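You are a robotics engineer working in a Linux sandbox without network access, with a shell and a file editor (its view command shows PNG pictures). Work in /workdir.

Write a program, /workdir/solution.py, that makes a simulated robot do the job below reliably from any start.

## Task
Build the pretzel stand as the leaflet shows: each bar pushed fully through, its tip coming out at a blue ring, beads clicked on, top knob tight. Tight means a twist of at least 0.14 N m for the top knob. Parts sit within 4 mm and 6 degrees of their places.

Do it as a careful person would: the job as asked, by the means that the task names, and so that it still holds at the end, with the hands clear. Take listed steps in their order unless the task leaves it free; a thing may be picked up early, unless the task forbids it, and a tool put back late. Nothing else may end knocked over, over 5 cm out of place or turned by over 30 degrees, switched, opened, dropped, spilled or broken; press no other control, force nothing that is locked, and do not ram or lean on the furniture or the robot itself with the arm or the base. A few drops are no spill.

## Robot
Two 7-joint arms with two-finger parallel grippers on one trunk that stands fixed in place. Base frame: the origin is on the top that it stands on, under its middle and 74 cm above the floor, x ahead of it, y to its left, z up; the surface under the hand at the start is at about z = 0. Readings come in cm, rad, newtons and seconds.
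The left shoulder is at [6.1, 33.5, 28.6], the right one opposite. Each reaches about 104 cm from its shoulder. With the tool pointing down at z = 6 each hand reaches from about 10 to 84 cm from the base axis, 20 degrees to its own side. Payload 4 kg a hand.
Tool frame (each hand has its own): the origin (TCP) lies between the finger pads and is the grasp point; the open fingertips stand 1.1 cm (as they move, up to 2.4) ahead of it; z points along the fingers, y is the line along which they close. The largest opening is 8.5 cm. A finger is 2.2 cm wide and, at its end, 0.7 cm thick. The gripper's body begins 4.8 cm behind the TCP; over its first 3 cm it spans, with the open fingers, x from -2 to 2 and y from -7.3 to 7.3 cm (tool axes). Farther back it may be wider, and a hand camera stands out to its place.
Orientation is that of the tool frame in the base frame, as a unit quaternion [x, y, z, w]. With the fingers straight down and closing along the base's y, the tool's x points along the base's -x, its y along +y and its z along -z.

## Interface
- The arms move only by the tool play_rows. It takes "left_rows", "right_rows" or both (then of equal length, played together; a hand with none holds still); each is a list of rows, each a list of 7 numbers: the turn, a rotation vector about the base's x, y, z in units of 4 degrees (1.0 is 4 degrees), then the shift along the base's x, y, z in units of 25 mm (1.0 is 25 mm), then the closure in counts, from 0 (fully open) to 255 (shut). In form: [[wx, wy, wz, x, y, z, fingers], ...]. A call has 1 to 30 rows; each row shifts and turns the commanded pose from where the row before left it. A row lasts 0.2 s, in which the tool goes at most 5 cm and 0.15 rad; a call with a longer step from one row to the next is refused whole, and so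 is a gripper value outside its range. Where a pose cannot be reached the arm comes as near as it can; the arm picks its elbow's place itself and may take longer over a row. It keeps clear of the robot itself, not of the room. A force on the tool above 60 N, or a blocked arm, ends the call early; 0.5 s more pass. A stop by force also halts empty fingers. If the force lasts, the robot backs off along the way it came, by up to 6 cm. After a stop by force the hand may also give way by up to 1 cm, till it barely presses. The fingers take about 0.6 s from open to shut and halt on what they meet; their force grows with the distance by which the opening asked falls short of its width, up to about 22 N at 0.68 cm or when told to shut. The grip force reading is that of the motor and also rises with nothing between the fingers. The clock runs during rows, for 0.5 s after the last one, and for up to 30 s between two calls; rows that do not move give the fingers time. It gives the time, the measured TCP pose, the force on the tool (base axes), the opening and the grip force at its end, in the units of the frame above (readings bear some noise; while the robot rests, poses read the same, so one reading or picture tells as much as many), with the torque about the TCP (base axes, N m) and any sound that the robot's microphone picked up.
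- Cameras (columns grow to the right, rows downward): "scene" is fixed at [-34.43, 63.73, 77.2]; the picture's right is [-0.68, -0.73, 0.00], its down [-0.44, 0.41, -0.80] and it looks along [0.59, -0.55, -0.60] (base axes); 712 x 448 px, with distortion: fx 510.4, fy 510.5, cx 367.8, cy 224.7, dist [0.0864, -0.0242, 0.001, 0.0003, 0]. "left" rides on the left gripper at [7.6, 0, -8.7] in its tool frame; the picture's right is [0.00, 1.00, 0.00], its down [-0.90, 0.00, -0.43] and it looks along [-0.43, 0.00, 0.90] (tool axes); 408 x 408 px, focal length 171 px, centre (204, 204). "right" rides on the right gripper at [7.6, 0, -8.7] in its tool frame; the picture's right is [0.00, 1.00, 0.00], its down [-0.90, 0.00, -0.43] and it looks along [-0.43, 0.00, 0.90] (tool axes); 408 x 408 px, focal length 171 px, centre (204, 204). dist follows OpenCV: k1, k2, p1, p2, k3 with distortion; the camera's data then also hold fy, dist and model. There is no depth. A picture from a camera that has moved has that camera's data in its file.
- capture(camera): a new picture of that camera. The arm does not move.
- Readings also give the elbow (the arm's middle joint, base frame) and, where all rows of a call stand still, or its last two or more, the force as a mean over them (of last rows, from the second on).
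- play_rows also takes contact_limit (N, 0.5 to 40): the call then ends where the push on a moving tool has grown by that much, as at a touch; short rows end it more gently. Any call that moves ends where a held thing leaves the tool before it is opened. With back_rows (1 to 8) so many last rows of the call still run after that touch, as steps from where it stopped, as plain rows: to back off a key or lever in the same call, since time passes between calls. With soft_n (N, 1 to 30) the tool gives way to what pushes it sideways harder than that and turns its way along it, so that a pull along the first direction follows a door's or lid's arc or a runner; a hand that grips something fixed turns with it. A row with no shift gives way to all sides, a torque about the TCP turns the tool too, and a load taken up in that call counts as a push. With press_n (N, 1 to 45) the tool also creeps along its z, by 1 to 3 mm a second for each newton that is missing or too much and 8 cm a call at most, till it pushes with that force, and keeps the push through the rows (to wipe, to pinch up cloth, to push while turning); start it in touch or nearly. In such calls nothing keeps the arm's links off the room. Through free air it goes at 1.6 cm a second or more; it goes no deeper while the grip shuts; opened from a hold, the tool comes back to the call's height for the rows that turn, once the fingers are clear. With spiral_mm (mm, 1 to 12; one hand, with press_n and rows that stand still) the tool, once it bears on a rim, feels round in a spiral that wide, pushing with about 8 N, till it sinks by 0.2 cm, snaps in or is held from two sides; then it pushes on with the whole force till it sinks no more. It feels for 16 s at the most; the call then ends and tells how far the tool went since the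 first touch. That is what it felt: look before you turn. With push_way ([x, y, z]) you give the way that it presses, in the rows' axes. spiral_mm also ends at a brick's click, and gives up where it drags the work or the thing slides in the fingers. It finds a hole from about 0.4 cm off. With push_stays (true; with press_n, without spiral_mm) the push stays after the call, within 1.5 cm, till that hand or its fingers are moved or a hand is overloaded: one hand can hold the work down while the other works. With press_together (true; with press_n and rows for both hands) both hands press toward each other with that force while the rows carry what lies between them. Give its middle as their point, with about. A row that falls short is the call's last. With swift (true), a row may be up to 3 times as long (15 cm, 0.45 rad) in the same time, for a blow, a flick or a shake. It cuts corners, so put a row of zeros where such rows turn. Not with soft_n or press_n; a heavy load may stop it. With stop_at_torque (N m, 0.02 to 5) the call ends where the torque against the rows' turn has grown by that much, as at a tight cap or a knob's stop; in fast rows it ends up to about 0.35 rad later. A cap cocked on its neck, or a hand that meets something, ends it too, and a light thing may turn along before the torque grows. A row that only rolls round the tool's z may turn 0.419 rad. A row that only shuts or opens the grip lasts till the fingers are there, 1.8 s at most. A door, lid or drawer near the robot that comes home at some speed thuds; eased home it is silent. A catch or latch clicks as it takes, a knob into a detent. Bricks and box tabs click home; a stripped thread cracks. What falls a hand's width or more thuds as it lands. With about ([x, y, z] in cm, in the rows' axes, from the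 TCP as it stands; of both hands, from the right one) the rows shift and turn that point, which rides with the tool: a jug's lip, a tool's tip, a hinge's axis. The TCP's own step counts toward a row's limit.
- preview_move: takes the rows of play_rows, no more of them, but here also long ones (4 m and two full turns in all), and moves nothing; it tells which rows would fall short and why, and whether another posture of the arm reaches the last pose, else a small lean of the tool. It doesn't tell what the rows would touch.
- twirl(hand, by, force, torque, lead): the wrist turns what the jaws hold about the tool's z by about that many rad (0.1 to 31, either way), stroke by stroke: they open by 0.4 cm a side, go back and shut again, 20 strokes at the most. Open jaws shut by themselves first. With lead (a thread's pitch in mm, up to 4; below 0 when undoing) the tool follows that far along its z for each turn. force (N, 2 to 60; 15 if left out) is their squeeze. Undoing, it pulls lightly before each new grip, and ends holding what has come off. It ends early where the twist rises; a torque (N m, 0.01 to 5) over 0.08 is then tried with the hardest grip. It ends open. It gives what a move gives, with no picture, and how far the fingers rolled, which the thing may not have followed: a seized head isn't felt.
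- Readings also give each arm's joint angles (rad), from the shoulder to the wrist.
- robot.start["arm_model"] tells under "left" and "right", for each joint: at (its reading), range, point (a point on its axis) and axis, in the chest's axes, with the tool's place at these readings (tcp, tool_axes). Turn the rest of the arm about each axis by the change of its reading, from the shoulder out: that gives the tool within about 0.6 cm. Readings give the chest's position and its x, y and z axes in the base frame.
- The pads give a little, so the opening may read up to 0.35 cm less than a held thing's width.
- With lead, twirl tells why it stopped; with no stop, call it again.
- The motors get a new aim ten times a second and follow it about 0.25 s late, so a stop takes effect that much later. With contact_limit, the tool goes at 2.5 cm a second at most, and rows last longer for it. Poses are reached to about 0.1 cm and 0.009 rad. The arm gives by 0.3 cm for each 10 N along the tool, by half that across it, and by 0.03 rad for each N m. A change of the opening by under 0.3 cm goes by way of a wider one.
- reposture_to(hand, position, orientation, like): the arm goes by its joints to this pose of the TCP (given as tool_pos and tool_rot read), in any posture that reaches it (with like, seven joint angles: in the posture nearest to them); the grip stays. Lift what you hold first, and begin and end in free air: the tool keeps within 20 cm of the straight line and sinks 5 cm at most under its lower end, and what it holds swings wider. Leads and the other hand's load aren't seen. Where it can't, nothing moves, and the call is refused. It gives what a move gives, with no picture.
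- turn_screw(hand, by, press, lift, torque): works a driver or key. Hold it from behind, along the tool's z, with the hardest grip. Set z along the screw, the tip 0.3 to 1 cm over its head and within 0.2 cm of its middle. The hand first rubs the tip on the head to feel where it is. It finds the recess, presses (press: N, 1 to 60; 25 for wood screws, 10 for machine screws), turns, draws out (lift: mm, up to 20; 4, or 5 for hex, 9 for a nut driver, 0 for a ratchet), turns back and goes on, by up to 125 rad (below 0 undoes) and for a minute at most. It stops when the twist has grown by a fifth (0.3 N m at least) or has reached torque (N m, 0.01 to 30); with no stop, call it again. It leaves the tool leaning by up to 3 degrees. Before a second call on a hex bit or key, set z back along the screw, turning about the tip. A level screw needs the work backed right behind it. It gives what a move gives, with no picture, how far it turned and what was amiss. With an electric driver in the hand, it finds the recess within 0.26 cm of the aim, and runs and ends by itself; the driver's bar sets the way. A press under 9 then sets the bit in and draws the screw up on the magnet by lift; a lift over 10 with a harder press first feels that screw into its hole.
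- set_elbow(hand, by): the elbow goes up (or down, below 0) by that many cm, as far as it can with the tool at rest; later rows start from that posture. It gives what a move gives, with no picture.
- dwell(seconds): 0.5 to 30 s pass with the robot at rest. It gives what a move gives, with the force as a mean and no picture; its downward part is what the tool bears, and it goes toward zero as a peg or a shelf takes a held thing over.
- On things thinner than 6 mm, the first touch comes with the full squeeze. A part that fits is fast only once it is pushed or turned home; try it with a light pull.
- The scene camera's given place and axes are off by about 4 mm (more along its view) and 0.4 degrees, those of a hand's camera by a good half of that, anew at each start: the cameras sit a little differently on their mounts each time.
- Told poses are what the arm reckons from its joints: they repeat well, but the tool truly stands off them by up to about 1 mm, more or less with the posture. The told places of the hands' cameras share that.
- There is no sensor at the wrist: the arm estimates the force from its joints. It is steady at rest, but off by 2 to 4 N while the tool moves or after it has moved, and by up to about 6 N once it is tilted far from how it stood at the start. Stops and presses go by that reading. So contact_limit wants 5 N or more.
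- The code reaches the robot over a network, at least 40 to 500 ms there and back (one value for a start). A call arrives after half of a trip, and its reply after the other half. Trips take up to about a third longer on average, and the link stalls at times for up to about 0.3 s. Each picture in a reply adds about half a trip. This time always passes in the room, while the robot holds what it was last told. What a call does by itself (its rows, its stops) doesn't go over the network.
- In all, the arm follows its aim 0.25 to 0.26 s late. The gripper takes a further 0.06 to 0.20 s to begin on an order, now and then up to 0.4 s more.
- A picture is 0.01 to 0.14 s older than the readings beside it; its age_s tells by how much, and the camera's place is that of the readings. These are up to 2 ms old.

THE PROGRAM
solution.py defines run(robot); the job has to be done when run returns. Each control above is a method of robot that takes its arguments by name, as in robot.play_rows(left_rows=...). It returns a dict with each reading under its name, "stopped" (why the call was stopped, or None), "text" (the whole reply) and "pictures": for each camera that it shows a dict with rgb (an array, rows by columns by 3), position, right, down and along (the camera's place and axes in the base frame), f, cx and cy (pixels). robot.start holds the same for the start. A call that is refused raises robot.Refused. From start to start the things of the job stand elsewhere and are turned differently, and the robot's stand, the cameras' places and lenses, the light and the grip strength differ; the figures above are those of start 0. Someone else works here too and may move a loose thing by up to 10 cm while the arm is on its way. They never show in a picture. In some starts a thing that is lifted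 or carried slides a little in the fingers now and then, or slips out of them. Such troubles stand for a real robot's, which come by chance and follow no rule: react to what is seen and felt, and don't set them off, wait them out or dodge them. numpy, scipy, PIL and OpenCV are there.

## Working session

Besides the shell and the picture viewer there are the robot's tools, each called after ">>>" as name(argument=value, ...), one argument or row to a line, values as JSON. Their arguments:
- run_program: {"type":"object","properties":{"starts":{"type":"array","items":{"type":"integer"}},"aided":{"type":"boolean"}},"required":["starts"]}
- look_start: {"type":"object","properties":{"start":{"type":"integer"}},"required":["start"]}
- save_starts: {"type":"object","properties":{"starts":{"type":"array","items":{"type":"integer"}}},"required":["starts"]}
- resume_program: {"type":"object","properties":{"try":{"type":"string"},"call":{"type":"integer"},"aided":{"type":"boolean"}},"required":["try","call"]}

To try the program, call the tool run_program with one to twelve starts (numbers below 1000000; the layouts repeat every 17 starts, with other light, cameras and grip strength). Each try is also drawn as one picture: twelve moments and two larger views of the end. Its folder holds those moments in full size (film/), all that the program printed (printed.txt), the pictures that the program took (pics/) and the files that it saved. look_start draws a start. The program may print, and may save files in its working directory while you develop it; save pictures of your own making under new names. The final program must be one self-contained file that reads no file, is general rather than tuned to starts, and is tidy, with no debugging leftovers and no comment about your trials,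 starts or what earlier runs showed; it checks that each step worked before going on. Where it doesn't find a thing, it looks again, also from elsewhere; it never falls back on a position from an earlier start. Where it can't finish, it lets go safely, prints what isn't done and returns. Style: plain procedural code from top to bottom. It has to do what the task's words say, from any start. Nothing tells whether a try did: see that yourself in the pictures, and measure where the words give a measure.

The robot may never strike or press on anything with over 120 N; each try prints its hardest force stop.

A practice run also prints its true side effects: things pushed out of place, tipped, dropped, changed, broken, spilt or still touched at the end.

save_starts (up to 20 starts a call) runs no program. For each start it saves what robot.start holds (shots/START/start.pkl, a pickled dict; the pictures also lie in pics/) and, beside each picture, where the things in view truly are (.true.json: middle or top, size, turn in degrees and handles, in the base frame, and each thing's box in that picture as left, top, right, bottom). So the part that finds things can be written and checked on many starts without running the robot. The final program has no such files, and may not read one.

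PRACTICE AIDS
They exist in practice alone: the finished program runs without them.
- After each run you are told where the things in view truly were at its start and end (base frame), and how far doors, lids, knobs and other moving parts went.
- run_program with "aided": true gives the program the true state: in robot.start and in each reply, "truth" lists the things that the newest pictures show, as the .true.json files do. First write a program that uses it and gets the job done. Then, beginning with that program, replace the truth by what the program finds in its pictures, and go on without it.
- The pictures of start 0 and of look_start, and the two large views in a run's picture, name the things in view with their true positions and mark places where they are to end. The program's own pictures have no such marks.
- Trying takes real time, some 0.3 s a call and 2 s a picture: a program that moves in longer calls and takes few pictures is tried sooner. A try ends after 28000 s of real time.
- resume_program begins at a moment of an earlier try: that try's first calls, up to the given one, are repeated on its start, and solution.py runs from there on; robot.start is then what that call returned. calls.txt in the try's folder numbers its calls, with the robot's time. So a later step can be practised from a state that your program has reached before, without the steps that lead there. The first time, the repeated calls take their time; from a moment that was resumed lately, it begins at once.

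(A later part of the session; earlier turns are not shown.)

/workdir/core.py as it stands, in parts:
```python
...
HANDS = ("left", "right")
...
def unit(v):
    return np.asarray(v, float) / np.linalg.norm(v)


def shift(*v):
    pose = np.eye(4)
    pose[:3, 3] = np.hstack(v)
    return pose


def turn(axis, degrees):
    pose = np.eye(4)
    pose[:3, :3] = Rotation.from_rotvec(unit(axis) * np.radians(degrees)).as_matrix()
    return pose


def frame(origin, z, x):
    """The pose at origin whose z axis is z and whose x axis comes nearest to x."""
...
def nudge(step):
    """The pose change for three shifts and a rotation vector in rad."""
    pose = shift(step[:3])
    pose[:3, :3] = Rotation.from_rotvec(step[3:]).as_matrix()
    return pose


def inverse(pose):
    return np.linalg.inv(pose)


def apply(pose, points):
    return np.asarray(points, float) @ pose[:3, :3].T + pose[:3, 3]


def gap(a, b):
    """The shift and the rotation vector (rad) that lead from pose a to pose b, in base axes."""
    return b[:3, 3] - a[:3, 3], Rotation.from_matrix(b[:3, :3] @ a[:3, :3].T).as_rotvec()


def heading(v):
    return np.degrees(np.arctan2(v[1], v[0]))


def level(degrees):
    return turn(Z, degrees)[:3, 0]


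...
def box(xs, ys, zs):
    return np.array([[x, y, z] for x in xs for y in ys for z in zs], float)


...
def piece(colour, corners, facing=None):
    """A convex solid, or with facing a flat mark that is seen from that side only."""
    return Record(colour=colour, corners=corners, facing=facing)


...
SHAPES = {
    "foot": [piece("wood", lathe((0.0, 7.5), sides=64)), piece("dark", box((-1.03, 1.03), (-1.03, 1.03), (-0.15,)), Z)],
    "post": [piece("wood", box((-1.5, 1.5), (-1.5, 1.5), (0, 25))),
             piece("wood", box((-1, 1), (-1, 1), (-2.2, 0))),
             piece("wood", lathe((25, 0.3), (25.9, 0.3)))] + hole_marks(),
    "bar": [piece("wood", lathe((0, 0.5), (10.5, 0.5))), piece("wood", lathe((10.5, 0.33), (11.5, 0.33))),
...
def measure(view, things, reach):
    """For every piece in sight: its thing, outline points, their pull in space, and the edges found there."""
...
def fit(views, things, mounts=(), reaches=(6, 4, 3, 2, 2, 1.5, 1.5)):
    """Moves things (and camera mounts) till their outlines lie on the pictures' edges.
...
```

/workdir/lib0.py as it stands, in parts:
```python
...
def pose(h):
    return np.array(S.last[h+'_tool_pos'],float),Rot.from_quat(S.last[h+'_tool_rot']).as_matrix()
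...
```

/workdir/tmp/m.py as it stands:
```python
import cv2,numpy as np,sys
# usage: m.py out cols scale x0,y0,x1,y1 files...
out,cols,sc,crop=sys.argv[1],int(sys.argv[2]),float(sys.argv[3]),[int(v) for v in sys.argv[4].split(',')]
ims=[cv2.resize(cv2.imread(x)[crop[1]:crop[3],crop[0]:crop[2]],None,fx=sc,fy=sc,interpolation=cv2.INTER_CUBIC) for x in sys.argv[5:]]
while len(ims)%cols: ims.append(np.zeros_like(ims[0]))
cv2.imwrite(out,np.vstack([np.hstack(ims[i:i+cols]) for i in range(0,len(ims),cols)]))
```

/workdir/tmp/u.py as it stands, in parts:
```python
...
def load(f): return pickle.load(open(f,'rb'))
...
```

>>> run_program(
  starts=[0,3,9],
  aided=true,
)

```text
start 0: the program ran to its end; ended at 137 s after 48 calls; force stops 0; side effects: none; picture: runs/006_start0/film.png
truly, at the start (base frame, cm): round foot middle [17.7, -1.7, 1.5], turned -162.0 degrees; square post middle [47.1, -15.6, 1.5], turned -71.0 degrees; hanging bar middle [20.7, 25.3, 2.0], turned -177.0 degrees; hanging bar middle [25.7, 25.5, 2.0], turned 3.0 degrees; hanging bar middle [30.9, 25.8, 2.0], turned 3.0 degrees; hanging bar middle [36.1, 26.0, 2.0], turned 3.0 degrees; end bead middle [31.1, -10.7, 1.1], turned 108.0 degrees; end bead middle [20.5, -30.7, 1.1], turned 48.0 degrees; end bead middle [12.7, -24.9, 1.1], turned 81.0 degrees; end bead middle [14.6, -34.6, 1.1], turned -177.0 degrees; top knob middle [35.6, -31.7, 1.8], turned -75.0 degrees; leaflet middle [56.2, 36.7, 13.3], turned -91.0 degrees; bar rest middle [28.4, 26.1, 1.0], turned -87.0 degrees
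truly, at the end (base frame, cm): round foot middle [17.7, -1.7, 1.5], turned -162.0 degrees; square post middle [47.1, -15.6, 1.5], turned -71.0 degrees; hanging bar middle [20.7, 25.3, 2.0], turned -177.0 degrees; hanging bar middle [25.7, 25.5, 2.0], turned 3.0 degrees; hanging bar middle [30.9, 25.8, 2.0], turned 3.0 degrees; hanging bar middle [36.1, 26.0, 2.0], turned 3.0 degrees; end bead middle [31.1, -10.7, 1.1], turned 108.0 degrees; end bead middle [20.5, -30.7, 1.1], turned 48.0 degrees; end bead middle [12.7, -24.9, 1.1], turned 81.0 degrees; end bead middle [14.6, -34.6, 1.1], turned -177.0 degrees; top knob middle [35.6, -31.7, 1.8], turned -75.0 degrees; bar rest middle [28.4, 26.1, 1.0], turned -87.0 degrees
-15.58, 22.02] [0.36, 0.41, -0.06, 1.63, 0.03, 1.1, 2.17] F [-2.5, 1.0, 1.1] T [-0.18, -0.39, -0.08] op 8.51 0.1 None {}
 45.7 [47.12, -15.58, 21.97] [0.41, 0.41, 0.02, 1.64, -0.01, 1.1, 0.81] F [-2.0, 1.4, 3.6] T [-0.15, -0.14, 0.07] op 8.51 0.0 None {}
 51.6 [47.13, -15.62, 21.99] [0.42, 0.4, 0.03, 1.64, -0.02, 1.1, -0.78] F [-1.5, -0.4, 2.5] T [0.04, -0.1, -0.02] op 8.51 0.1 None {}
 56.9 [47.1, -15.6, 21.98] [0.43, 0.4, 0.05, 1.64, -0.02, 1.1, -2.18] F [-2.2, -1.3, 1.7] T [0.29, -0.31, -0.1] op 8.51 0.1 None {}
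repo 63.8 [50.51, -15.58, 12.41] [0.29, 0.82, -0.02, 1.28, -0.09, 1.38, -0.27] F [-2.1, -0.9, 2.3] T [0.14, -0.32, -0.17] op 8.51 0.2 None {}
repo 69.2 [42.09, -15.64, 11.66] [1.27, 0.44, 0.75, 2.41, -0.12, -0.03, -0.52] F [-2.6, -0.5, 0.1] T [0.31, -0.31, -0.09] op 8.51 0.0 None {}
repo 74.6 [47.1, -22.02, 10.65] [-0.3, 0.68, -0.13, 1.94, -0.82, 0.88, -0.72] F [-1.8, 1.1, 1.4] T [-0.37, -0.52, 0.02] op 8.51 0.0 None {}
repo 79.8 [47.12, -9.14, 10.7] [0.84, 0.96, 0.06, 1.23, 0.42, 1.49, 0.62] F [1.9, -2.0, 1.8] T [0.55, 0.44, -0.45] op 8.51 0.1 None {}
 91.2 [47.06, -15.67, 7.98] [0.88, 0.98, 0.03, 1.01, -0.03, 1.15, -2.19] F [0.1, -0.8, 1.5] T [0.06, 0.03, 0.18] op 8.51 0.0 None {}
 96.5 [47.07, -15.63, 8.0] [0.86, 0.98, -0.01, 1.01, 0.02, 1.15, -0.81] F [1.1, 0.3, 1.8] T [-0.13, 0.11, 0.13] op 8.51 0.1 None {}
 102.5 [47.08, -15.6, 8.0] [0.86, 0.98, -0.03, 1.02, 0.03, 1.14, 0.78] F [1.2, 0.0, -0.3] T [-0.19, 0.15, 0.08] op 8.51 0.0 None {}
 107.8 [47.11, -15.57, 7.98] [0.85, 0.98, -0.04, 1.02, 0.04, 1.14, 2.17] F [2.2, 0.9, 1.3] T [-0.34, 0.15, 0.12] op 8.51 0.1 None {}
 110.1 [47.11, -15.59, 22.02] [0.85, 0.88, -0.04, 0.78, 0.03, 1.49, 2.18] F [1.7, -0.3, 1.8] T [0.1, 0.14, 0.02] op 8.51 0.0 None {}
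 115.4 [47.11, -15.64, 22.07] [0.87, 0.88, 0.01, 0.77, -0.01, 1.5, 0.8] F [0.7, 1.0, 1.3] T [-0.34, 0.03, 0.14] op 8.51 0.0 None {}
 121.3 [47.09, -15.62, 22.03] [0.87, 0.88, 0.01, 0.78, -0.01, 1.49, -0.79] F [0.8, -0.1, 3.0] T [-0.15, 0.09, 0.14] op 8.51 0.1 None {}
 126.6 [47.14, -15.61, 21.99] [0.88, 0.87, 0.05, 0.78, -0.04, 1.48, -2.18] F [0.7, 1.5, 0.3] T [-0.32, 0.07, 0.21] op 8.51 0.0 None {}
it found no way there; nothing moved
repo 130.6 [42.11, -15.62, 11.67] [1.27, 0.76, 0.18, 1.53, 0.56, 0.72, -1.56] F [1.0, -0.9, -0.1] T [0.19, 0.25, 0.09] op 8.51 0.1 None {}
it found no way there; nothing moved
repo 136.4 [47.08, -9.12, 10.66] [0.26, 0.78, -0.37, 1.77, -0.92, 0.45, -1.24] F [-2.1, 0.6, 0.3] T [-0.02, -0.39, 0.54] op 8.51 0.1 None {}

start 3: the program ran to its end; ended at 146 s after 49 calls; force stops 0; side effects: none; picture: runs/006_start3/film.png
truly, at the start (base frame, cm): round foot middle [16.1, -7.3, 1.5], turned 166.0 degrees; square post middle [43.5, -17.0, 1.5], turned -79.0 degrees; hanging bar middle [26.1, 24.9, 2.0], turned -172.0 degrees; hanging bar middle [31.1, 25.5, 2.0], turned 7.0 degrees; hanging bar middle [36.2, 26.2, 2.0], turned 7.0 degrees; hanging bar middle [41.4, 26.9, 2.0], turned 7.0 degrees; end bead middle [35.3, -12.6, 1.1], turned -44.0 degrees; end bead middle [33.1, -34.2, 1.1], turned -35.0 degrees; end bead middle [18.1, -30.4, 1.1], turned 19.0 degrees; end bead middle [38.3, -40.8, 1.1], turned 19.0 degrees; top knob middle [32.6, -23.8, 1.8], turned -135.0 degrees; bar rest middle [33.7, 26.3, 1.0], turned -83.0 degrees; leaflet middle [60.1, 33.0, 13.3], turned -94.0 degrees
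truly, at the end (base frame, cm): round foot middle [16.1, -7.3, 1.5], turned 166.0 degrees; square post middle [43.5, -17.0, 1.5], turned -79.0 degrees; hanging bar middle [26.1, 24.9, 2.0], turned -172.0 degrees; hanging bar middle [31.1, 25.5, 2.0], turned 7.0 degrees; hanging bar middle [36.2, 26.2, 2.0], turned 7.0 degrees; hanging bar middle [41.4, 26.9, 2.0], turned 7.0 degrees; end bead middle [35.3, -12.6, 1.1], turned -44.0 degrees; end bead middle [33.1, -34.2, 1.1], turned -35.0 degrees; end bead middle [18.1, -30.4, 1.1], turned 19.0 degrees; end bead middle [38.3, -40.8, 1.1], turned 19.0 degrees; top knob middle [32.6, -23.8, 1.8], turned -135.0 degrees; bar rest middle [33.7, 26.3, 1.0], turned -83.0 degrees
1 None {}
 44.2 [43.5, -17.03, 21.97] [0.39, 0.33, -0.01, 1.76, 0.0, 1.06, 0.8] F [0.3, -0.9, 0.9] T [-0.13, -0.09, 0.13] op 8.51 0.1 None {}
 49.8 [43.5, -17.02, 22.0] [0.41, 0.32, 0.01, 1.76, -0.01, 1.05, -0.79] F [-0.3, -0.4, 0.4] T [-0.01, -0.21, 0.12] op 8.51 0.1 None {}
 54.7 [43.52, -17.03, 21.95] [0.44, 0.32, 0.05, 1.76, -0.02, 1.05, -2.18] F [-0.4, -1.1, -0.7] T [-0.13, -0.13, 0.24] op 8.51 0.0 None {}
repo 61.4 [46.97, -17.04, 12.35] [0.27, 0.74, -0.04, 1.45, -0.08, 1.29, -0.27] F [-0.5, -1.9, 0.9] T [0.05, -0.31, 0.13] op 8.51 0.1 None {}
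repo 66.3 [38.52, -16.96, 11.65] [1.36, 0.4, 0.8, 2.52, -0.3, -0.09, -0.36] F [-0.1, -1.1, -0.5] T [-0.07, 0.08, 0.2] op 8.51 0.3 None {}
repo 71.6 [43.48, -23.44, 10.69] [-0.36, 0.64, -0.12, 2.04, -0.84, 0.86, -0.63] F [1.0, -1.4, -0.1] T [-0.17, 0.13, 0.1] op 8.51 0.1 None {}
repo 79.8 [43.53, -10.56, 10.68] [0.62, 0.94, -0.42, 1.38, -2.45, -1.56, -2.81] F [-0.8, 0.2, 0.5] T [-0.02, -0.16, 0.25] op 8.51 0.0 None {}
 98.5 [43.51, -16.97, 8.01] [0.94, 0.96, 0.03, 1.07, -0.02, 1.12, -2.18] F [-0.4, 0.3, 1.3] T [-0.14, -0.04, 0.08] op 8.51 0.0 None {}
 103.5 [43.5, -17.01, 8.0] [0.92, 0.96, -0.01, 1.07, 0.01, 1.12, -0.81] F [0.2, 0.0, 1.0] T [0.05, -0.01, -0.22] op 8.51 0.1 None {}
 109.0 [43.48, -17.05, 7.98] [0.93, 0.96, -0.0, 1.08, 0.0, 1.11, 0.79] F [0.9, -0.3, 0.2] T [0.14, 0.16, -0.06] op 8.51 0.1 None {}
 114.0 [43.5, -16.99, 8.0] [0.92, 0.95, -0.01, 1.08, 0.01, 1.11, 2.2] F [1.0, 0.2, 0.5] T [0.08, 0.18, -0.11] op 8.51 0.1 None {}
 115.9 [43.56, -17.01, 21.98] [0.91, 0.84, -0.04, 0.85, 0.03, 1.45, 2.19] F [2.0, -1.1, 0.2] T [0.07, 0.25, -0.06] op 8.51 0.1 None {}
 120.9 [43.48, -16.98, 22.03] [0.92, 0.84, -0.0, 0.85, 0.0, 1.46, 0.8] F [0.7, 0.2, 0.8] T [-0.07, 0.05, 0.0] op 8.51 0.1 None {}
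 126.4 [43.54, -16.99, 21.99] [0.93, 0.84, 0.02, 0.85, -0.02, 1.45, -0.79] F [1.3, -0.2, 0.4] T [-0.18, 0.03, -0.06] op 8.51 0.1 None {}
 131.3 [43.47, -17.06, 22.0] [0.94, 0.84, 0.04, 0.86, -0.04, 1.45, -2.18] F [1.1, -0.2, 1.1] T [0.09, 0.4, 0.08] op 8.51 0.1 None {}
repo 136.4 [46.86, -17.03, 12.36] [0.76, 1.29, -0.09, 0.24, -0.17, 1.86, -0.83] F [1.2, -1.1, 0.3] T [0.11, 0.14, -0.13] op 8.51 0.0 None {}
repo 140.6 [38.47, -17.02, 11.67] [1.36, 0.76, 0.21, 1.53, 0.53, 0.74, -1.6] F [1.6, 0.8, 1.5] T [-0.09, 0.32, -0.01] op 8.51 0.1 None {}
it found no way there; nothing moved
repo 145.8 [43.55, -10.57, 10.63] [0.21, 0.78, -0.53, 1.85, -0.84, 0.29, -1.33] F [1.3, -0.4, 0.5] T [-0.15, 0.07, -0.12] op 8.51 0.0 None {}

start 9: the program ran to its end; ended at 149 s after 49 calls; force stops 0; side effects: none; picture: runs/006_start9/film.png
truly, at the start (base frame, cm): round foot middle [17.5, -6.2, 1.5], turned -47.0 degrees; square post middle [43.9, -15.3, 1.5], turned -90.0 degrees; hanging bar middle [23.9, 22.0, 2.0], turned -153.0 degrees; hanging bar middle [28.4, 24.3, 2.0], turned 27.0 degrees; hanging bar middle [33.0, 26.7, 2.0], turned 27.0 degrees; hanging bar middle [37.6, 29.1, 2.0], turned 27.0 degrees; end bead middle [18.8, -21.8, 1.1], turned 95.0 degrees; end bead middle [36.4, -28.1, 1.1], turned -68.0 degrees; end bead middle [35.1, -36.0, 1.1], turned -93.0 degrees; end bead middle [34.5, -48.6, 1.1], turned 88.0 degrees; top knob middle [29.2, -27.3, 1.8], turned 166.0 degrees; leaflet middle [59.4, 28.6, 13.3], turned -89.0 degrees; bar rest middle [30.5, 25.9, 1.0], turned -63.0 degrees
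truly, at the end (base frame, cm): round foot middle [17.5, -6.2, 1.5], turned -47.0 degrees; square post middle [43.9, -15.3, 1.5], turned -90.0 degrees; hanging bar middle [23.9, 22.0, 2.0], turned -153.0 degrees; hanging bar middle [28.4, 24.3, 2.0], turned 27.0 degrees; hanging bar middle [33.0, 26.7, 2.0], turned 27.0 degrees; hanging bar middle [37.6, 29.1, 2.0], turned 27.0 degrees; end bead middle [18.8, -21.8, 1.1], turned 95.0 degrees; end bead middle [36.4, -28.1, 1.1], turned -68.0 degrees; end bead middle [35.1, -36.0, 1.1], turned -93.0 degrees; end bead middle [34.5, -48.6, 1.1], turned 88.0 degrees; top knob middle [29.2, -27.3, 1.8], turned 166.0 degrees; bar rest middle [30.5, 25.9, 1.0], turned -63.0 degrees; leaflet middle [59.4, 28.6, 13.3], turned -89.0 degrees
4.4 [43.9, -15.25, 22.03] [0.44, 0.35, 0.0, 1.72, -0.0, 1.07, 0.81] F [0.1, 0.7, -2.0] T [-0.04, -0.09, 0.01] op 8.51 0.2 None {}
 50.0 [43.88, -15.3, 21.98] [0.45, 0.34, 0.02, 1.73, -0.01, 1.06, -0.79] F [0.7, 0.7, -2.8] T [0.02, 0.04, 0.01] op 8.51 0.1 None {}
 55.0 [43.89, -15.28, 21.98] [0.45, 0.35, 0.02, 1.73, -0.01, 1.06, -2.19] F [1.1, -0.2, -2.2] T [0.16, 0.0, -0.23] op 8.51 0.1 None {}
repo 61.5 [47.27, -15.26, 12.36] [0.31, 0.76, -0.03, 1.41, -0.09, 1.31, -0.3] F [0.0, 1.7, 0.1] T [0.06, -0.07, 0.14] op 8.51 0.0 None {}
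repo 66.5 [38.92, -15.33, 11.65] [1.43, 0.44, 0.84, 2.47, -0.15, -0.04, -0.56] F [1.4, 1.3, -1.4] T [-0.09, -0.12, -0.37] op 8.51 0.0 None {}
repo 72.0 [43.91, -21.75, 10.67] [-0.34, 0.64, -0.16, 2.05, -0.85, 0.83, -0.66] F [-0.8, 0.5, -1.9] T [0.37, -0.23, 0.01] op 8.51 0.0 None {}
repo 80.5 [43.89, -8.86, 10.65] [0.63, 0.98, -0.45, 1.31, -2.44, -1.61, -2.81] F [0.1, 0.8, 0.6] T [0.01, -0.1, -0.13] op 8.51 0.0 None {}
 99.9 [43.87, -15.29, 8.0] [0.92, 0.93, 0.02, 1.13, -0.02, 1.09, -2.18] F [-1.6, 1.4, 0.2] T [-0.08, -0.32, 0.09] op 8.51 0.0 None {}
 104.9 [43.86, -15.31, 7.99] [0.9, 0.93, -0.01, 1.13, 0.02, 1.08, -0.81] F [-0.3, 0.8, -0.7] T [-0.01, -0.15, 0.05] op 8.51 0.2 None {}
 110.8 [43.91, -15.32, 7.96] [0.91, 0.93, 0.02, 1.14, -0.02, 1.08, 0.82] F [-2.2, 1.0, -0.6] T [-0.15, -0.41, -0.01] op 8.51 0.0 None {}
 115.8 [43.93, -15.28, 7.99] [0.89, 0.93, -0.03, 1.14, 0.02, 1.07, 2.18] F [-2.0, -1.2, -1.1] T [0.26, -0.36, 0.09] op 8.51 0.0 None {}
 117.9 [43.91, -15.28, 22.07] [0.88, 0.8, -0.05, 0.92, 0.04, 1.41, 2.18] F [-1.5, 0.9, -0.3] T [-0.11, -0.3, -0.05] op 8.51 0.1 None {}
 123.1 [43.92, -15.26, 21.98] [0.9, 0.81, -0.01, 0.92, 0.0, 1.42, 0.81] F [-0.7, 0.8, 0.5] T [-0.02, -0.25, 0.04] op 8.51 0.0 None {}
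 128.7 [43.92, -15.28, 22.03] [0.9, 0.8, 0.0, 0.92, -0.01, 1.42, -0.79] F [0.7, 1.1, -0.5] T [-0.1, -0.01, 0.02] op 8.51 0.0 None {}
 133.7 [43.9, -15.23, 21.95] [0.91, 0.8, 0.02, 0.93, -0.02, 1.41, -2.18] F [-0.6, -0.5, -2.1] T [0.14, -0.23, 0.12] op 8.51 0.1 None {}
repo 138.9 [47.31, -15.29, 12.36] [0.74, 1.22, -0.06, 0.4, -0.18, 1.78, -0.79] F [-1.2, 1.1, -0.8] T [0.13, -0.17, 0.23] op 8.51 0.1 None {}
repo 142.9 [38.9, -15.35, 11.67] [1.34, 0.74, 0.2, 1.58, 0.56, 0.71, -1.61] F [-0.9, -0.1, -0.6] T [0.05, -0.27, -0.01] op 8.51 0.1 None {}
it found no way there; nothing moved
repo 148.5 [43.96, -8.85, 10.72] [0.2, 0.76, -0.49, 1.87, -0.91, 0.34, -1.24] F [-1.2, 2.1, -0.9] T [-0.22, -0.24, 0.14] op 8.51 0.1 None {}
```

```bash
cd /workdir; cat > tmp/c.py <<'E'
import sys,pickle,glob; sys.path.insert(0,'.')
from core import *
np.set_printoptions(precision=3,suppress=True,linewidth=200)
MOUNT=frame([7.6,0,-8.7],[-0.43,0,0.9028],Y)
def tool(r,h):
    T=shift(r[h+'_tool_pos']); T[:3,:3]=Rotation.from_quat(r[h+'_tool_rot']).as_matrix(); return T
def cam(p):
    return frame(p['position'],p['along'],p['right'])
def draw(view,things,s=3):
    im=cv2.resize(np.clip(view.rgb[...,::-1],0,255).astype(np.uint8),None,fx=s,fy=s,interpolation=cv2.INTER_CUBIC)
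    for e in measure(view,things,1.5):
        for p,o,st in zip(e.pixels,e.offset,e.strength):
            cv2.circle(im,tuple(np.round((p+.5)*s-.5).astype(int)),1 if s>2 else 0,(0,255,0) if st>8 and abs(o)<1 else (0,0,255),-1)
    return im
if __name__=='__main__':
  for st in (0,3,9):
    s=pickle.load(open(f'runs/006_start{st}/start.pkl','rb')); t=[t for t in s['truth'] if t['name']=='square post'][0]
    for h in HANDS:
        D=[pickle.load(open(f,'rb')) for f in sorted(glob.glob(f'runs/006_start{st}/{h}??.pkl'))]
        if st==0:
          for p,r in D[:12:2]:
            d,w=gap(tool(r,h)@MOUNT,cam(p)); print('  told cam - tool*mount',d,np.degrees(w))
        for mode in ('cam','tool'):
            m=Record(pose=np.eye(4),doubt=[.3,.3,.3,.3,.3,.3])
            cov=np.zeros((408,408),np.float32); cov[228:]=1
            V=[Record(rgb=p['rgb'].astype(np.float32),base=cam(p) if mode=='cam' else tool(r,h)@MOUNT,mount=m,centre=np.array([203.5,203.5]),focal=p['f'],covered=cov) for p,r in D]
            a=level(t['yaw']); P=frame(np.array(t['centre'])-a*11.85,a,Z)
            post=Record(shape=SHAPES['post'],pose=P,doubt=[.3,1,1,3,.1,.1])
            fit(V[:8],[post],[m],reaches=(8,8,6,4,3,2,2,1.5,1.5,1.5))
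            res=[]
            for v in V:
                v.pose=v.base@m.pose
                o=np.hstack([e.offset[e.strength>15] for e in measure(v,[post],2)]); res.append(np.median(abs(o)))
            print(st,h,mode,m.pose[:3,3],np.degrees(Rotation.from_matrix(m.pose[:3,:3]).as_rotvec()),'post',apply(post.pose,[0,0,11.85]),round(heading(post.pose[:3,2]),2),round(post.match,2),np.round(res,2))
        if st==3 and h=='right': cv2.imwrite('tmp/a.png',np.hstack([draw(V[1],[post],3)[:700],draw(V[2],[post],3)[:700,:600]]))
E
python3 tmp/c.py
```

```text
  told cam - tool*mount [ 0.052  0.111 -0.011] [-0.01   0.024 -0.012]
  told cam - tool*mount [0.057 0.126 0.032] [0.114 0.014 0.035]
  told cam - tool*mount [0.038 0.035 0.019] [ 0.131 -0.067  0.068]
  told cam - tool*mount [0.019 0.122 0.015] [ 0.068 -0.023 -0.025]
  told cam - tool*mount [ 0.031  0.101 -0.005] [0.016 0.005 0.039]
0 left cam [-0.099 -0.168  0.058] [0.145 0.161 0.105] post [ 47.101 -15.512   1.609] -69.63 0.95 [0.13 0.21 0.23 0.18 0.16 0.13 0.21 0.34 0.17 0.48]
0 left tool [-0.083 -0.123  0.072] [0.208 0.146 0.104] post [ 47.051 -15.645   1.586] -69.64 0.95 [0.15 0.21 0.26 0.17 0.16 0.14 0.2  0.33 0.17 0.67]
  told cam - tool*mount [ 0.062 -0.109 -0.089] [ 0.1   -0.036  0.09 ]
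  told cam - tool*mount [ 0.012 -0.163 -0.021] [ 0.064 -0.032  0.088]
  told cam - tool*mount [ 0.055 -0.159 -0.042] [0.113 0.076 0.054]
  told cam - tool*mount [ 0.026 -0.108 -0.021] [0.034 0.024 0.04 ]
  told cam - tool*mount [-0.002 -0.112 -0.05 ] [-0.006  0.007  0.043]
  told cam - tool*mount [ 0.054 -0.113 -0.026] [ 0.152 -0.067  0.087]
0 right cam [-0.072  0.185  0.169] [ 0.194 -0.05   0.01 ] post [ 47.11  -15.645   1.575] -69.1 0.95 [0.13 0.13 0.11 0.14 0.39 0.36 0.31 0.19 0.42 0.27 0.26 0.59]
0 right tool [-0.052  0.23   0.159] [ 0.181 -0.119 -0.046] post [ 47.07  -15.539   1.654] -69.14 0.95 [0.16 0.14 0.11 0.14 0.33 0.4  0.38 0.2  0.48 0.36 0.44 0.52]
3 left cam [-0.186 -0.425 -0.154] [0.102 0.024 0.076] post [ 43.677 -16.898   1.529] -77.67 0.92 [0.23 0.26 0.33 0.24 0.25 0.26 0.25 0.27 0.39 0.45 0.8 ]
3 left tool [-0.169 -0.374 -0.198] [0.094 0.01  0.07 ] post [ 43.603 -17.008   1.558] -77.72 0.92 [0.2  0.26 0.3  0.23 0.19 0.32 0.26 0.27 0.27 0.29 1.  ]
3 right cam [-0.009 -0.096  0.062] [ 0.164 -0.087 -0.025] post [ 43.511 -17.136   1.565] -77.95 0.94 [0.12 0.18 0.17 0.17 0.16 0.3  0.19 0.25 0.2  0.34 0.46 0.32]
3 right tool [-0.061 -0.048  0.077] [0.188 0.046 0.038] post [ 43.507 -16.996   1.621] -77.99 0.95 [0.14 0.19 0.16 0.13 0.17 0.28 0.23 0.28 0.3  0.45 0.26 0.36]
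9 left cam [-0.14   0.006  0.231] [-0.084 -0.132 -0.022] post [ 43.932 -15.281   1.714] -88.57 0.92 [0.38 0.23 0.34 0.27 0.27 0.4  0.3  0.21 0.32 0.3  0.87]
9 left tool [-0.101  0.073  0.221] [ 0.001 -0.146 -0.037] post [ 43.85  -15.353   1.716] -88.71 0.92 [0.42 0.26 0.37 0.29 0.26 0.41 0.27 0.23 0.64 0.39 0.64]
9 right cam [ 0.079 -0.029 -0.191] [0.079 0.178 0.083] post [ 43.783 -15.432   1.415] -88.4 0.88 [0.28 0.22 0.26 0.13 0.15 0.19 0.23 0.33 0.27 0.58 0.27 0.59]
9 right tool [ 0.092 -0.018 -0.131] [0.069 0.177 0.102] post [ 43.882 -15.297   1.408] -88.61 0.88 [0.28 0.22 0.27 0.1  0.26 0.16 0.27 0.33 0.44 0.64 0.32 0.44]
```

```bash
cd /workdir; sed -i 's/doubt=\[.3,1,1,3,.1,.1\]/doubt=[0,1,1,3,0,0]/; s/for mode in (.cam.,.tool.)/for mode in ("tool",)/; s/if st==0:/if 0:/' tmp/c.py; python3 tmp/c.py
```

```text
0 left tool [-0.082 -0.161  0.15 ] [0.205 0.143 0.103] post [ 47.051 -15.643   1.5  ] -69.63 0.94 [0.14 0.21 0.26 0.18 0.16 0.14 0.19 0.34 0.42 0.45]
0 right tool [-0.052  0.164  0.298] [ 0.182 -0.121 -0.047] post [ 47.071 -15.54    1.5  ] -69.14 0.95 [0.18 0.17 0.12 0.15 0.33 0.42 0.38 0.19 0.25 0.33 0.18 0.28]
3 left tool [-0.173 -0.401 -0.148] [0.086 0.018 0.074] post [ 43.604 -17.016   1.5  ] -77.72 0.92 [0.22 0.25 0.35 0.26 0.21 0.29 0.27 0.26 0.31 0.38 0.88]
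3 right tool [-0.06  -0.099  0.185] [0.189 0.044 0.035] post [ 43.507 -16.998   1.5  ] -77.99 0.95 [0.13 0.2  0.15 0.13 0.16 0.28 0.23 0.29 0.2  0.2  0.18 0.23]
9 left tool [-0.101 -0.018  0.415] [ 0.003 -0.145 -0.036] post [ 43.85  -15.353   1.5  ] -88.71 0.92 [0.42 0.26 0.37 0.28 0.26 0.4  0.27 0.22 0.3  0.56 0.55]
9 right tool [ 0.09   0.023 -0.211] [0.071 0.184 0.105] post [ 43.883 -15.292   1.5  ] -88.6 0.88 [0.27 0.25 0.27 0.14 0.27 0.15 0.27 0.34 0.34 0.37 0.27 0.36]
```

View /workdir/tmp/a.png

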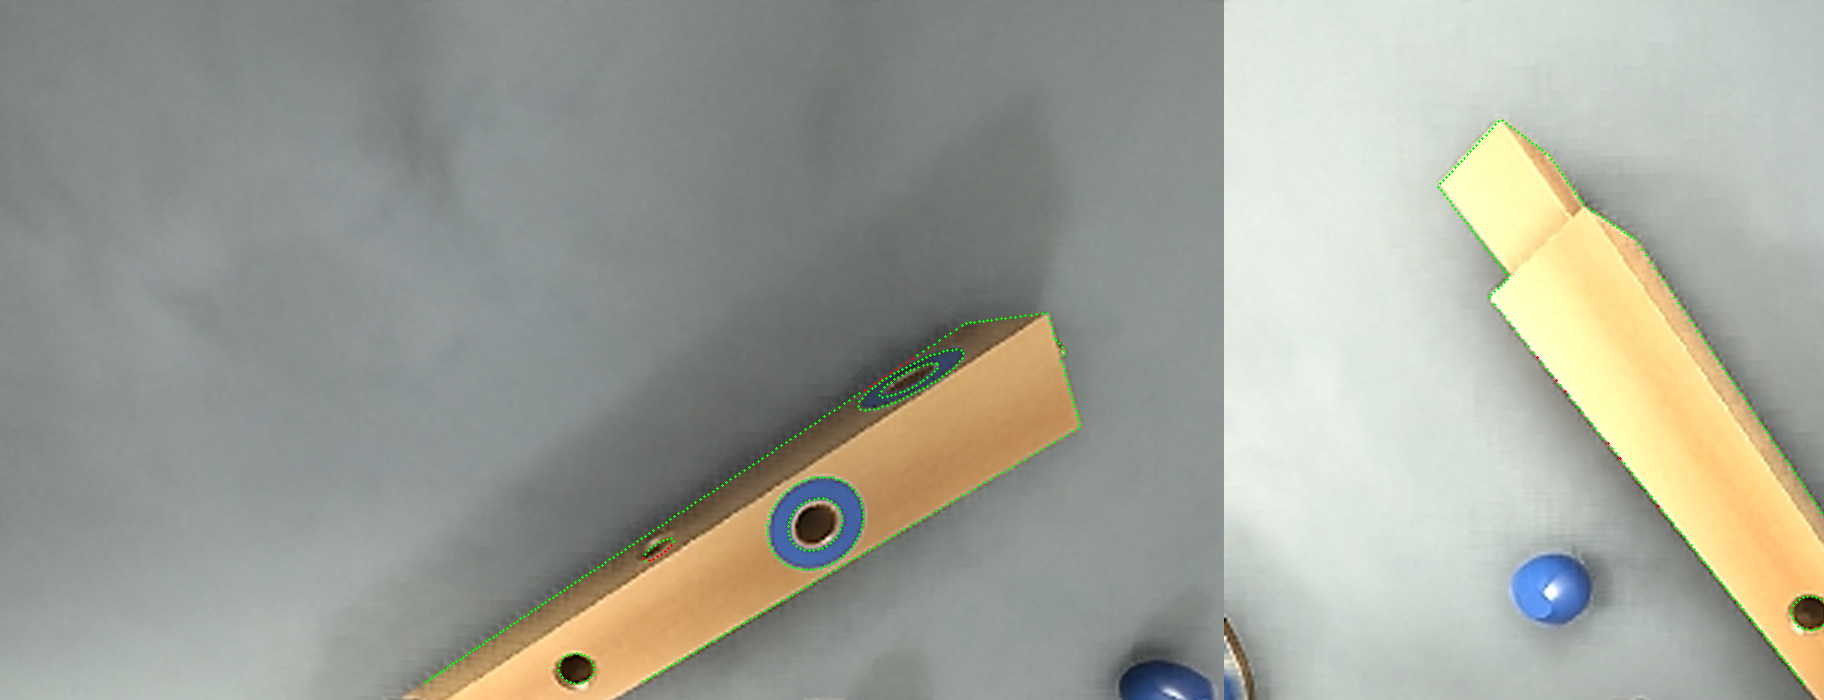

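```bash
cd /workdir; cat > exp.py <<'E'

import pickle
np.set_printoptions(precision=2,suppress=True,linewidth=200)
MOUNT=frame([7.6,0,-8.7],[-0.43,0,0.9028],Y)
class S: pass
def init(robot):
    S.robot=robot; S.last=robot.start; S.grip={'left':0,'right':0}; S.n=0
    S.model=MODEL; S.chest=np.array([0,0,28.58])
    S.mount={'left':Record(pose=nudge(np.r_[-0.082,-0.161,0.15,np.radians([0.205,0.143,0.103])]),doubt=[0]*6),'right':Record(pose=nudge(np.r_[-0.052,0.164,0.298,np.radians([0.182,-0.121,-0.047])]),doubt=[0]*6)}
def log(*a): print(*a,file=open('log.txt','a'))
def call(name,**kw):
    r=getattr(S.robot,name)(**kw); S.n+=1
    if 'left_tool_pos' in r: S.last=r
    return r
def tool(h):
    T=shift(S.last[h+'_tool_pos']); T[:3,:3]=Rotation.from_quat(S.last[h+'_tool_rot']).as_matrix(); return T
def rep(h,tag=''):
    r=S.last; log(S.n,tag,h[0],r['t'],r[h+'_tool_pos'],'F',r[h+'_force'],'T',r[h+'_torque'],'op',r[h+'_opening'],r[h+'_grip_force'],r['stopped'] or '',{k:v for k,v in r.items() if not (k.startswith(('left','right','chest','pictures','stopped')) or k in('t','text','truth'))} or '')
def glide(h,goal,step=3.0,**kw):
    d,w=gap(tool(h),goal)
    n=int(min(30,max(1,np.ceil(np.linalg.norm(d)/step),np.ceil(np.linalg.norm(w)/0.12))))
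    return call('play_rows',**{h+'_rows':[[*(np.degrees(w)/4/n),*(d/2.5/n),S.grip[h]]]*n},**kw)
def still(h,n,**kw): return call('play_rows',**{h+'_rows':[[0,0,0,0,0,0,S.grip[h]]]*n},**kw)
def grip(h,c): S.grip[h]=c; return still(h,1)
def chain(h,q):
    m=S.model[h]; R=np.eye(3); t=np.zeros(3); P=[];A=[]
    for a,p,d in zip(np.array(m['axis']),np.array(m['point'])+S.chest,np.asarray(q)-m['at']):
        P.append(R@p+t); A.append(R@a)
        r=Rotation.from_rotvec(unit(a)*d).as_matrix(); t=t+R@(p-r@p); R=R@r
    return np.array(P),np.array(A),R@(np.array(m['tcp'])+S.chest)+t,R@np.array(m['tool_axes']).T
def ik(h,T,q0):
    q=np.array(q0,float); lim=np.array(S.model[h]['range'])
    for i in range(100):
        P,A,t,r=chain(h,q); e=np.r_[(T[:3,3]-t)/30,Rotation.from_matrix(T[:3,:3]@r.T).as_rotvec()]
        J=np.vstack([np.cross(A,t-P).T/30,A.T]); Ji=J.T@np.linalg.inv(J@J.T+1e-3*np.eye(6))
        dq=Ji@e
        if i<60: dq+=(np.eye(7)-Ji@J)@(-q*np.array([0,0,0.3,0,0.1,0,0]))
        dq*=min(1,0.4/np.abs(dq).max()); q=np.clip(q+dq,lim[:,0]+.05,lim[:,1]-.05)
    return q,np.linalg.norm(e)
def repo(h,T):
    c=[ik(h,T,[0,.5,0,1.6,0,1,j]) for j in (-2,0,2)]
    q,e=min(c,key=lambda c:c[1]*1000+np.abs(c[0]).sum())
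    r=call('reposture_to',hand=h,position=T[:3,3],orientation=Rotation.from_matrix(T[:3,:3]).as_quat(),like=q)
    log(S.n,'repo',h,q,round(e,3),np.array(r[h+'_joint angles']))
def pads(h):
    w=S.last[h+'_opening']/2; tip=-3.3+np.sqrt(33.05-(w-.55)**2)
    return Record(shape=[piece('finger',box((-1.1,1.1),(s*w,s*(w+.7)),(tip-3.75,tip))) for s in (-1,1)],pose=tool(h),doubt=[0]*6)
def look(h,name):
    p=call('capture',camera=h)['pictures'][h]
    cov=np.zeros((408,408),np.float32); cov[275:]=1
    v=Record(rgb=p['rgb'].astype(np.float32),base=tool(h)@MOUNT,mount=S.mount[h],centre=np.array([203.5,203.5]),focal=p['f'],covered=cov,hand=h,last={k:v for k,v in S.last.items() if k!='pictures'})
    v.pose=v.base@v.mount.pose
    pickle.dump(v,open(name+'.pkl','wb')); cv2.imwrite(name+'.png',p['rgb'][...,::-1]); return v
def draw(view,things,name,s=3):
    im=cv2.resize(np.clip(view.rgb[...,::-1],0,255).astype(np.uint8),None,fx=s,fy=s,interpolation=cv2.INTER_CUBIC)
    for e in measure(view,things,1.5):
        for p,o,st in zip(e.pixels,e.offset,e.strength):
            cv2.circle(im,tuple(np.round((p+.5)*s-.5).astype(int)),1 if s>2 else 0,(0,255,0) if st>8 and abs(o)<1 else (0,0,255),-1)
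    cv2.imwrite(name+'_fit.png',im)
def camera_at(pos,target,up):
    return frame(pos,np.asarray(target)-pos,np.cross(np.asarray(target)-pos,up))@inverse(MOUNT)
def thing(kind,pose,doubt): return Record(shape=SHAPES[kind],pose=pose,doubt=doubt)
def show(t,tag): log(tag,t.pose[:3,3],'z',np.round(t.pose[:3,2],3).tolist(),'x',np.round(t.pose[:3,0],3).tolist(),round(t.match,2),t.seen)
E
python3 -c "
import pickle;print('MODEL=',pickle.load(open('shots/0/start.pkl','rb'))['arm_model'])" >> exp.py
cat > e1.py <<'E'
def run(robot):
    init(robot); h='right'
    repo('left',frame([36,36,40],-Z,X))
    foot=thing('foot',shift(17.7,-1.7,3)@turn(Z,18),[1,1,0,0,0,10])
    repo(h,frame([24,-1.7,8],-Z,-X)@turn(Z,-30)); v=look(h,'foot'); fit([v],[foot]); show(foot,'foot'); draw(v,[foot],'foot')
    a=level(-69.14); P=frame(np.array([47.07,-15.54,1.5])-a*11.85,a,Z)
    G=frame([1.3,0,19],[-1,0,-1],[1,0,-1])
    repo(h,shift(0,0,8)@P@G); grip(h,100); rep(h)
    glide(h,shift(0,0,1)@P@G);glide(h,P@G); rep(h); grip(h,255); rep(h,'grip')
    glide(h,shift(0,0,15)@P@G,1.5); rep(h,'lifted')
    F=foot.pose@turn(Z,-90)
    repo(h,shift(0,0,5)@F@G); rep(h)
    repo('left',camera_at(np.array([34,8,16]),[17.7,-1.7,6],-Z))
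    post=thing('post',tool(h)@inverse(G),[.3,.1,.3,1,3,1]); vs=[look(h,'postR'),look('left','postL')]
    fit(vs,[post,foot,pads(h)]); show(post,'post'); show(foot,'foot'); draw(vs[0],[post,foot,pads(h)],'postR'); draw(vs[1],[post,foot],'postL')
    G=inverse(post.pose)@tool(h); F=foot.pose@turn(Z,-90); log(G)
    for z in (3.5,2.7,2.4,2.2,2.0,1.7,1.3,1.0,.7,.5,.3,.1,0):
        glide(h,shift(0,0,z)@F@G,0.5,contact_limit=15); rep(h,f'z{z}'); log('     err',gap(tool(h),shift(0,0,z)@F@G)[0])
        if S.last['stopped']: break
    for f in (10,20,30):
        still(h,5,press_n=f,push_way=[0,0,-1]); rep(h,f'press{f}'); log('     err',gap(tool(h),F@G)[0])
    log(S.last['text'])
    look('left','postL2')
    glide(h,shift(0,0,1.5)@F@G,0.5); rep(h,'pull'); look('left','postL3')
E
cat core.py exp.py e1.py > solution.py
```

```text
(no output)
```

>>> run_program(
  starts=[0],
  aided=true,
)

```text
start 0: the program ran to its end; ended at 64 s after 32 calls; force stops 0; side effects: ps post is still touched; picture: runs/007_start0/film.png
truly, at the start (base frame, cm): round foot middle [17.7, -1.7, 1.5], turned -162.0 degrees; square post middle [47.1, -15.6, 1.5], turned -71.0 degrees; hanging bar middle [20.7, 25.3, 2.0], turned -177.0 degrees; hanging bar middle [25.7, 25.5, 2.0], turned 3.0 degrees; hanging bar middle [30.9, 25.8, 2.0], turned 3.0 degrees; hanging bar middle [36.1, 26.0, 2.0], turned 3.0 degrees; end bead middle [31.1, -10.7, 1.1], turned 108.0 degrees; end bead middle [20.5, -30.7, 1.1], turned 48.0 degrees; end bead middle [12.7, -24.9, 1.1], turned 81.0 degrees; end bead middle [14.6, -34.6, 1.1], turned -177.0 degrees; top knob middle [35.6, -31.7, 1.8], turned -75.0 degrees; leaflet middle [56.2, 36.7, 13.3], turned -91.0 degrees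; bar rest middle [28.4, 26.1, 1.0], turned -87.0 degrees
truly, at the end (base frame, cm): round foot middle [17.7, -1.7, 1.5], turned -162.0 degrees; square post middle [17.9, -1.9, 16.9], turned 108.0 degrees; hanging bar middle [20.7, 25.3, 2.0], turned -177.0 degrees; hanging bar middle [25.7, 25.5, 2.0], turned 3.0 degrees; hanging bar middle [30.9, 25.8, 2.0], turned 3.0 degrees; hanging bar middle [36.1, 26.0, 2.0], turned 3.0 degrees; end bead middle [31.1, -10.7, 1.1], turned 108.0 degrees; end bead middle [20.5, -30.7, 1.1], turned 48.0 degrees; end bead middle [12.7, -24.9, 1.1], turned 81.0 degrees; end bead middle [14.6, -34.6, 1.1], turned -177.0 degrees; top knob middle [35.6, -31.7, 1.8], turned -75.0 degrees; bar rest middle [28.4, 26.1, 1.0], turned -87.0 degrees
```

```bash
cd /workdir; R=$(ls -d runs/*|tail -1); cut -c1-260 $R/log.txt | grep -v '^left_\|^right_\|^chest'; python3 tmp/m.py tmp/a.png 3 0.5 0,0,1224,900 $R/foot_fit.png $R/postR_fit.png $R/postL_fit.png
```

```text
1 repo left [-0.1  -0.03  0.    1.59 -0.    1.58  0.1 ] 0.0 [-0.11 -0.03 -0.01  1.59  0.    1.58  0.1 ]
2 repo right [ 1.04  0.49 -0.    2.11  0.    0.55  2.62] 0.0 [ 0.99  0.49 -0.07  2.1   0.07  0.55  2.55]
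foot [17.5  -1.43  3.  ] z [0.0, -0.0, 1.0] x [0.945, 0.326, -0.0] 0.26 473
4 repo right [-0.26  0.86 -0.13  1.57 -0.6   1.23  2.45] 0.0 [-0.27  0.86 -0.13  1.57 -0.6   1.23  2.45]
5  r 19.4 [49.65, -22.27, 10.79] F [-1.2, -0.1, 2.6] T [-0.4, -0.47, 0.01] op 5.21 0.1  
7  r 21.8 [49.71, -22.29, 2.86] F [-1.4, 0.8, 1.9] T [-0.44, -0.46, 0.06] op 5.21 0.0  
8 grip r 23.1 [49.7, -22.31, 2.88] F [-1.3, 0.1, 2.6] T [-0.4, -0.37, 0.08] op 3.0 22.2  
9 lifted r 25.9 [49.59, -22.15, 17.75] F [-1.5, 1.6, 0.1] T [-0.57, -0.43, 0.01] op 3.0 21.6  
10 repo right [ 0.47 -0.03  0.01  2.37 -1.    0.98 -1.04] 0.0 [ 0.43 -0.04 -0.03  2.37 -1.    0.98 -1.03]
10  r 38.6 [17.94, -2.7, 27.02] F [-1.6, 1.2, 0.2] T [-0.51, -0.31, 0.04] op 3.0 21.3  
11 repo left [ 0.49  0.57 -0.1   1.97 -0.62  1.02 -0.67] 0.0 [ 0.48  0.57 -0.11  1.97 -0.61  1.01 -0.68]
post [17.45 -1.34  7.84] z [-0.003, 0.012, 1.0] x [0.329, -0.944, 0.013] 0.79 382
foot [17.81 -1.72  3.  ] z [-0.0, -0.0, 1.0] x [0.951, 0.31, 0.0] 0.21 411
[[ 0.7  -0.   -0.72  1.68]
 [ 0.   -1.    0.   -0.01]
 [-0.72 -0.   -0.7  19.11]
 [ 0.    0.    0.    1.  ]]
14 z3.5 r 44.6 [18.34, -3.29, 25.66] F [-2.0, 1.2, -0.1] T [-0.45, -0.42, 0.07] op 3.0 21.8  
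     err [-0.03 -0.03 -0.05]
15 z2.7 r 45.7 [18.24, -3.33, 24.75] F [-1.7, 1.7, 1.5] T [-0.69, -0.49, 0.12] op 3.0 22.2  
     err [0.07 0.01 0.06]
16 z2.4 r 46.7 [18.3, -3.35, 24.53] F [-3.0, 1.8, 1.7] T [-0.71, -0.74, 0.03] op 3.0 21.6  
     err [ 0.01  0.03 -0.02]
17 z2.2 r 47.7 [18.38, -3.32, 24.31] F [-2.9, 2.2, 1.1] T [-0.78, -0.69, 0.03] op 3.0 21.5  
     err [-0.07 -0.   -0.  ]
18 z2.0 r 48.6 [18.28, -3.28, 24.07] F [-2.3, 1.6, -0.2] T [-0.35, -0.52, 0.1] op 3.0 21.5  
     err [ 0.03 -0.04  0.04]
19 z1.7 r 49.6 [18.34, -3.32, 23.9] F [-2.6, 0.9, -0.6] T [-0.34, -0.41, 0.01] op 3.0 21.6  
     err [-0.03 -0.   -0.09]
20 z1.3 r 50.5 [18.29, -3.38, 23.33] F [-0.9, -1.6, 1.3] T [-0.1, -0.54, 0.06] op 3.0 21.8  
     err [0.02 0.06 0.08]
21 z1.0 r 51.4 [18.32, -3.26, 23.12] F [-1.3, -1.0, 1.0] T [-0.44, -0.46, 0.11] op 3.0 22.0  
     err [-0.01 -0.06 -0.01]
22 z0.7 r 52.4 [18.3, -3.39, 22.84] F [-0.9, -0.4, 1.5] T [-0.38, -0.41, 0.04] op 3.0 21.5  
     err [ 0.01  0.07 -0.03]
23 z0.5 r 53.3 [18.22, -3.25, 22.58] F [-1.8, -2.1, 2.4] T [-0.29, -0.62, 0.0] op 3.0 22.1  
     err [ 0.09 -0.07  0.03]
24 z0.3 r 54.4 [18.33, -3.33, 22.43] F [-3.4, -1.3, 0.4] T [-0.14, -0.6, -0.1] op 3.0 22.2  
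     err [-0.02  0.01 -0.02]
25 z0.1 r 55.4 [18.36, -3.32, 22.21] F [-3.1, -1.2, -0.3] T [-0.23, -0.64, -0.16] op 3.0 21.5  
     err [-0.05 -0.   -0.  ]
26 z0 r 56.3 [18.37, -3.33, 22.1] F [-3.3, -1.1, 1.1] T [-0.46, -0.6, -0.18] op 3.0 21.4  
     err [-0.06  0.01  0.01]
27 press10 r 58.1 [18.34, -3.28, 22.08] F [-3.6, -1.7, 7.7] T [-0.17, -0.57, -0.05] op 3.0 21.9  
     err [-0.03 -0.04  0.03]
28 press20 r 59.8 [18.34, -3.29, 21.79] F [-4.5, -0.1, 15.0] T [-0.18, -0.53, -0.07] op 3.0 21.1  
     err [-0.03 -0.03  0.32]
29 press30 r 61.5 [18.34, -3.25, 20.91] F [-3.7, 0.6, 19.9] T [-0.42, -0.54, 0.06] op 3.0 22.1  
     err [-0.03 -0.07  1.2 ]
t: 61.5
right joints allow a turn about the tool's z of: [2.443, -3.665]
31 pull r 63.9 [18.33, -3.39, 23.03] F [-2.3, -0.9, 1.1] T [-0.32, -0.55, -0.34] op 3.0 21.5  
```

```bash
cd /workdir; R=$(ls -d runs/*|tail -1); python3 tmp/m.py tmp/b.png 2 1.5 0,0,408,300 $R/postL2.png $R/postL3.png; python3 -c "
import cv2,numpy as np
a=cv2.imread('tmp/a.png');b=cv2.imread('tmp/b.png');b=np.pad(b,((0,0),(0,a.shape[1]-b.shape[1]),(0,0)));cv2.imwrite('tmp/a.png',np.vstack([a,b]))"
```

```text
(no output)
```

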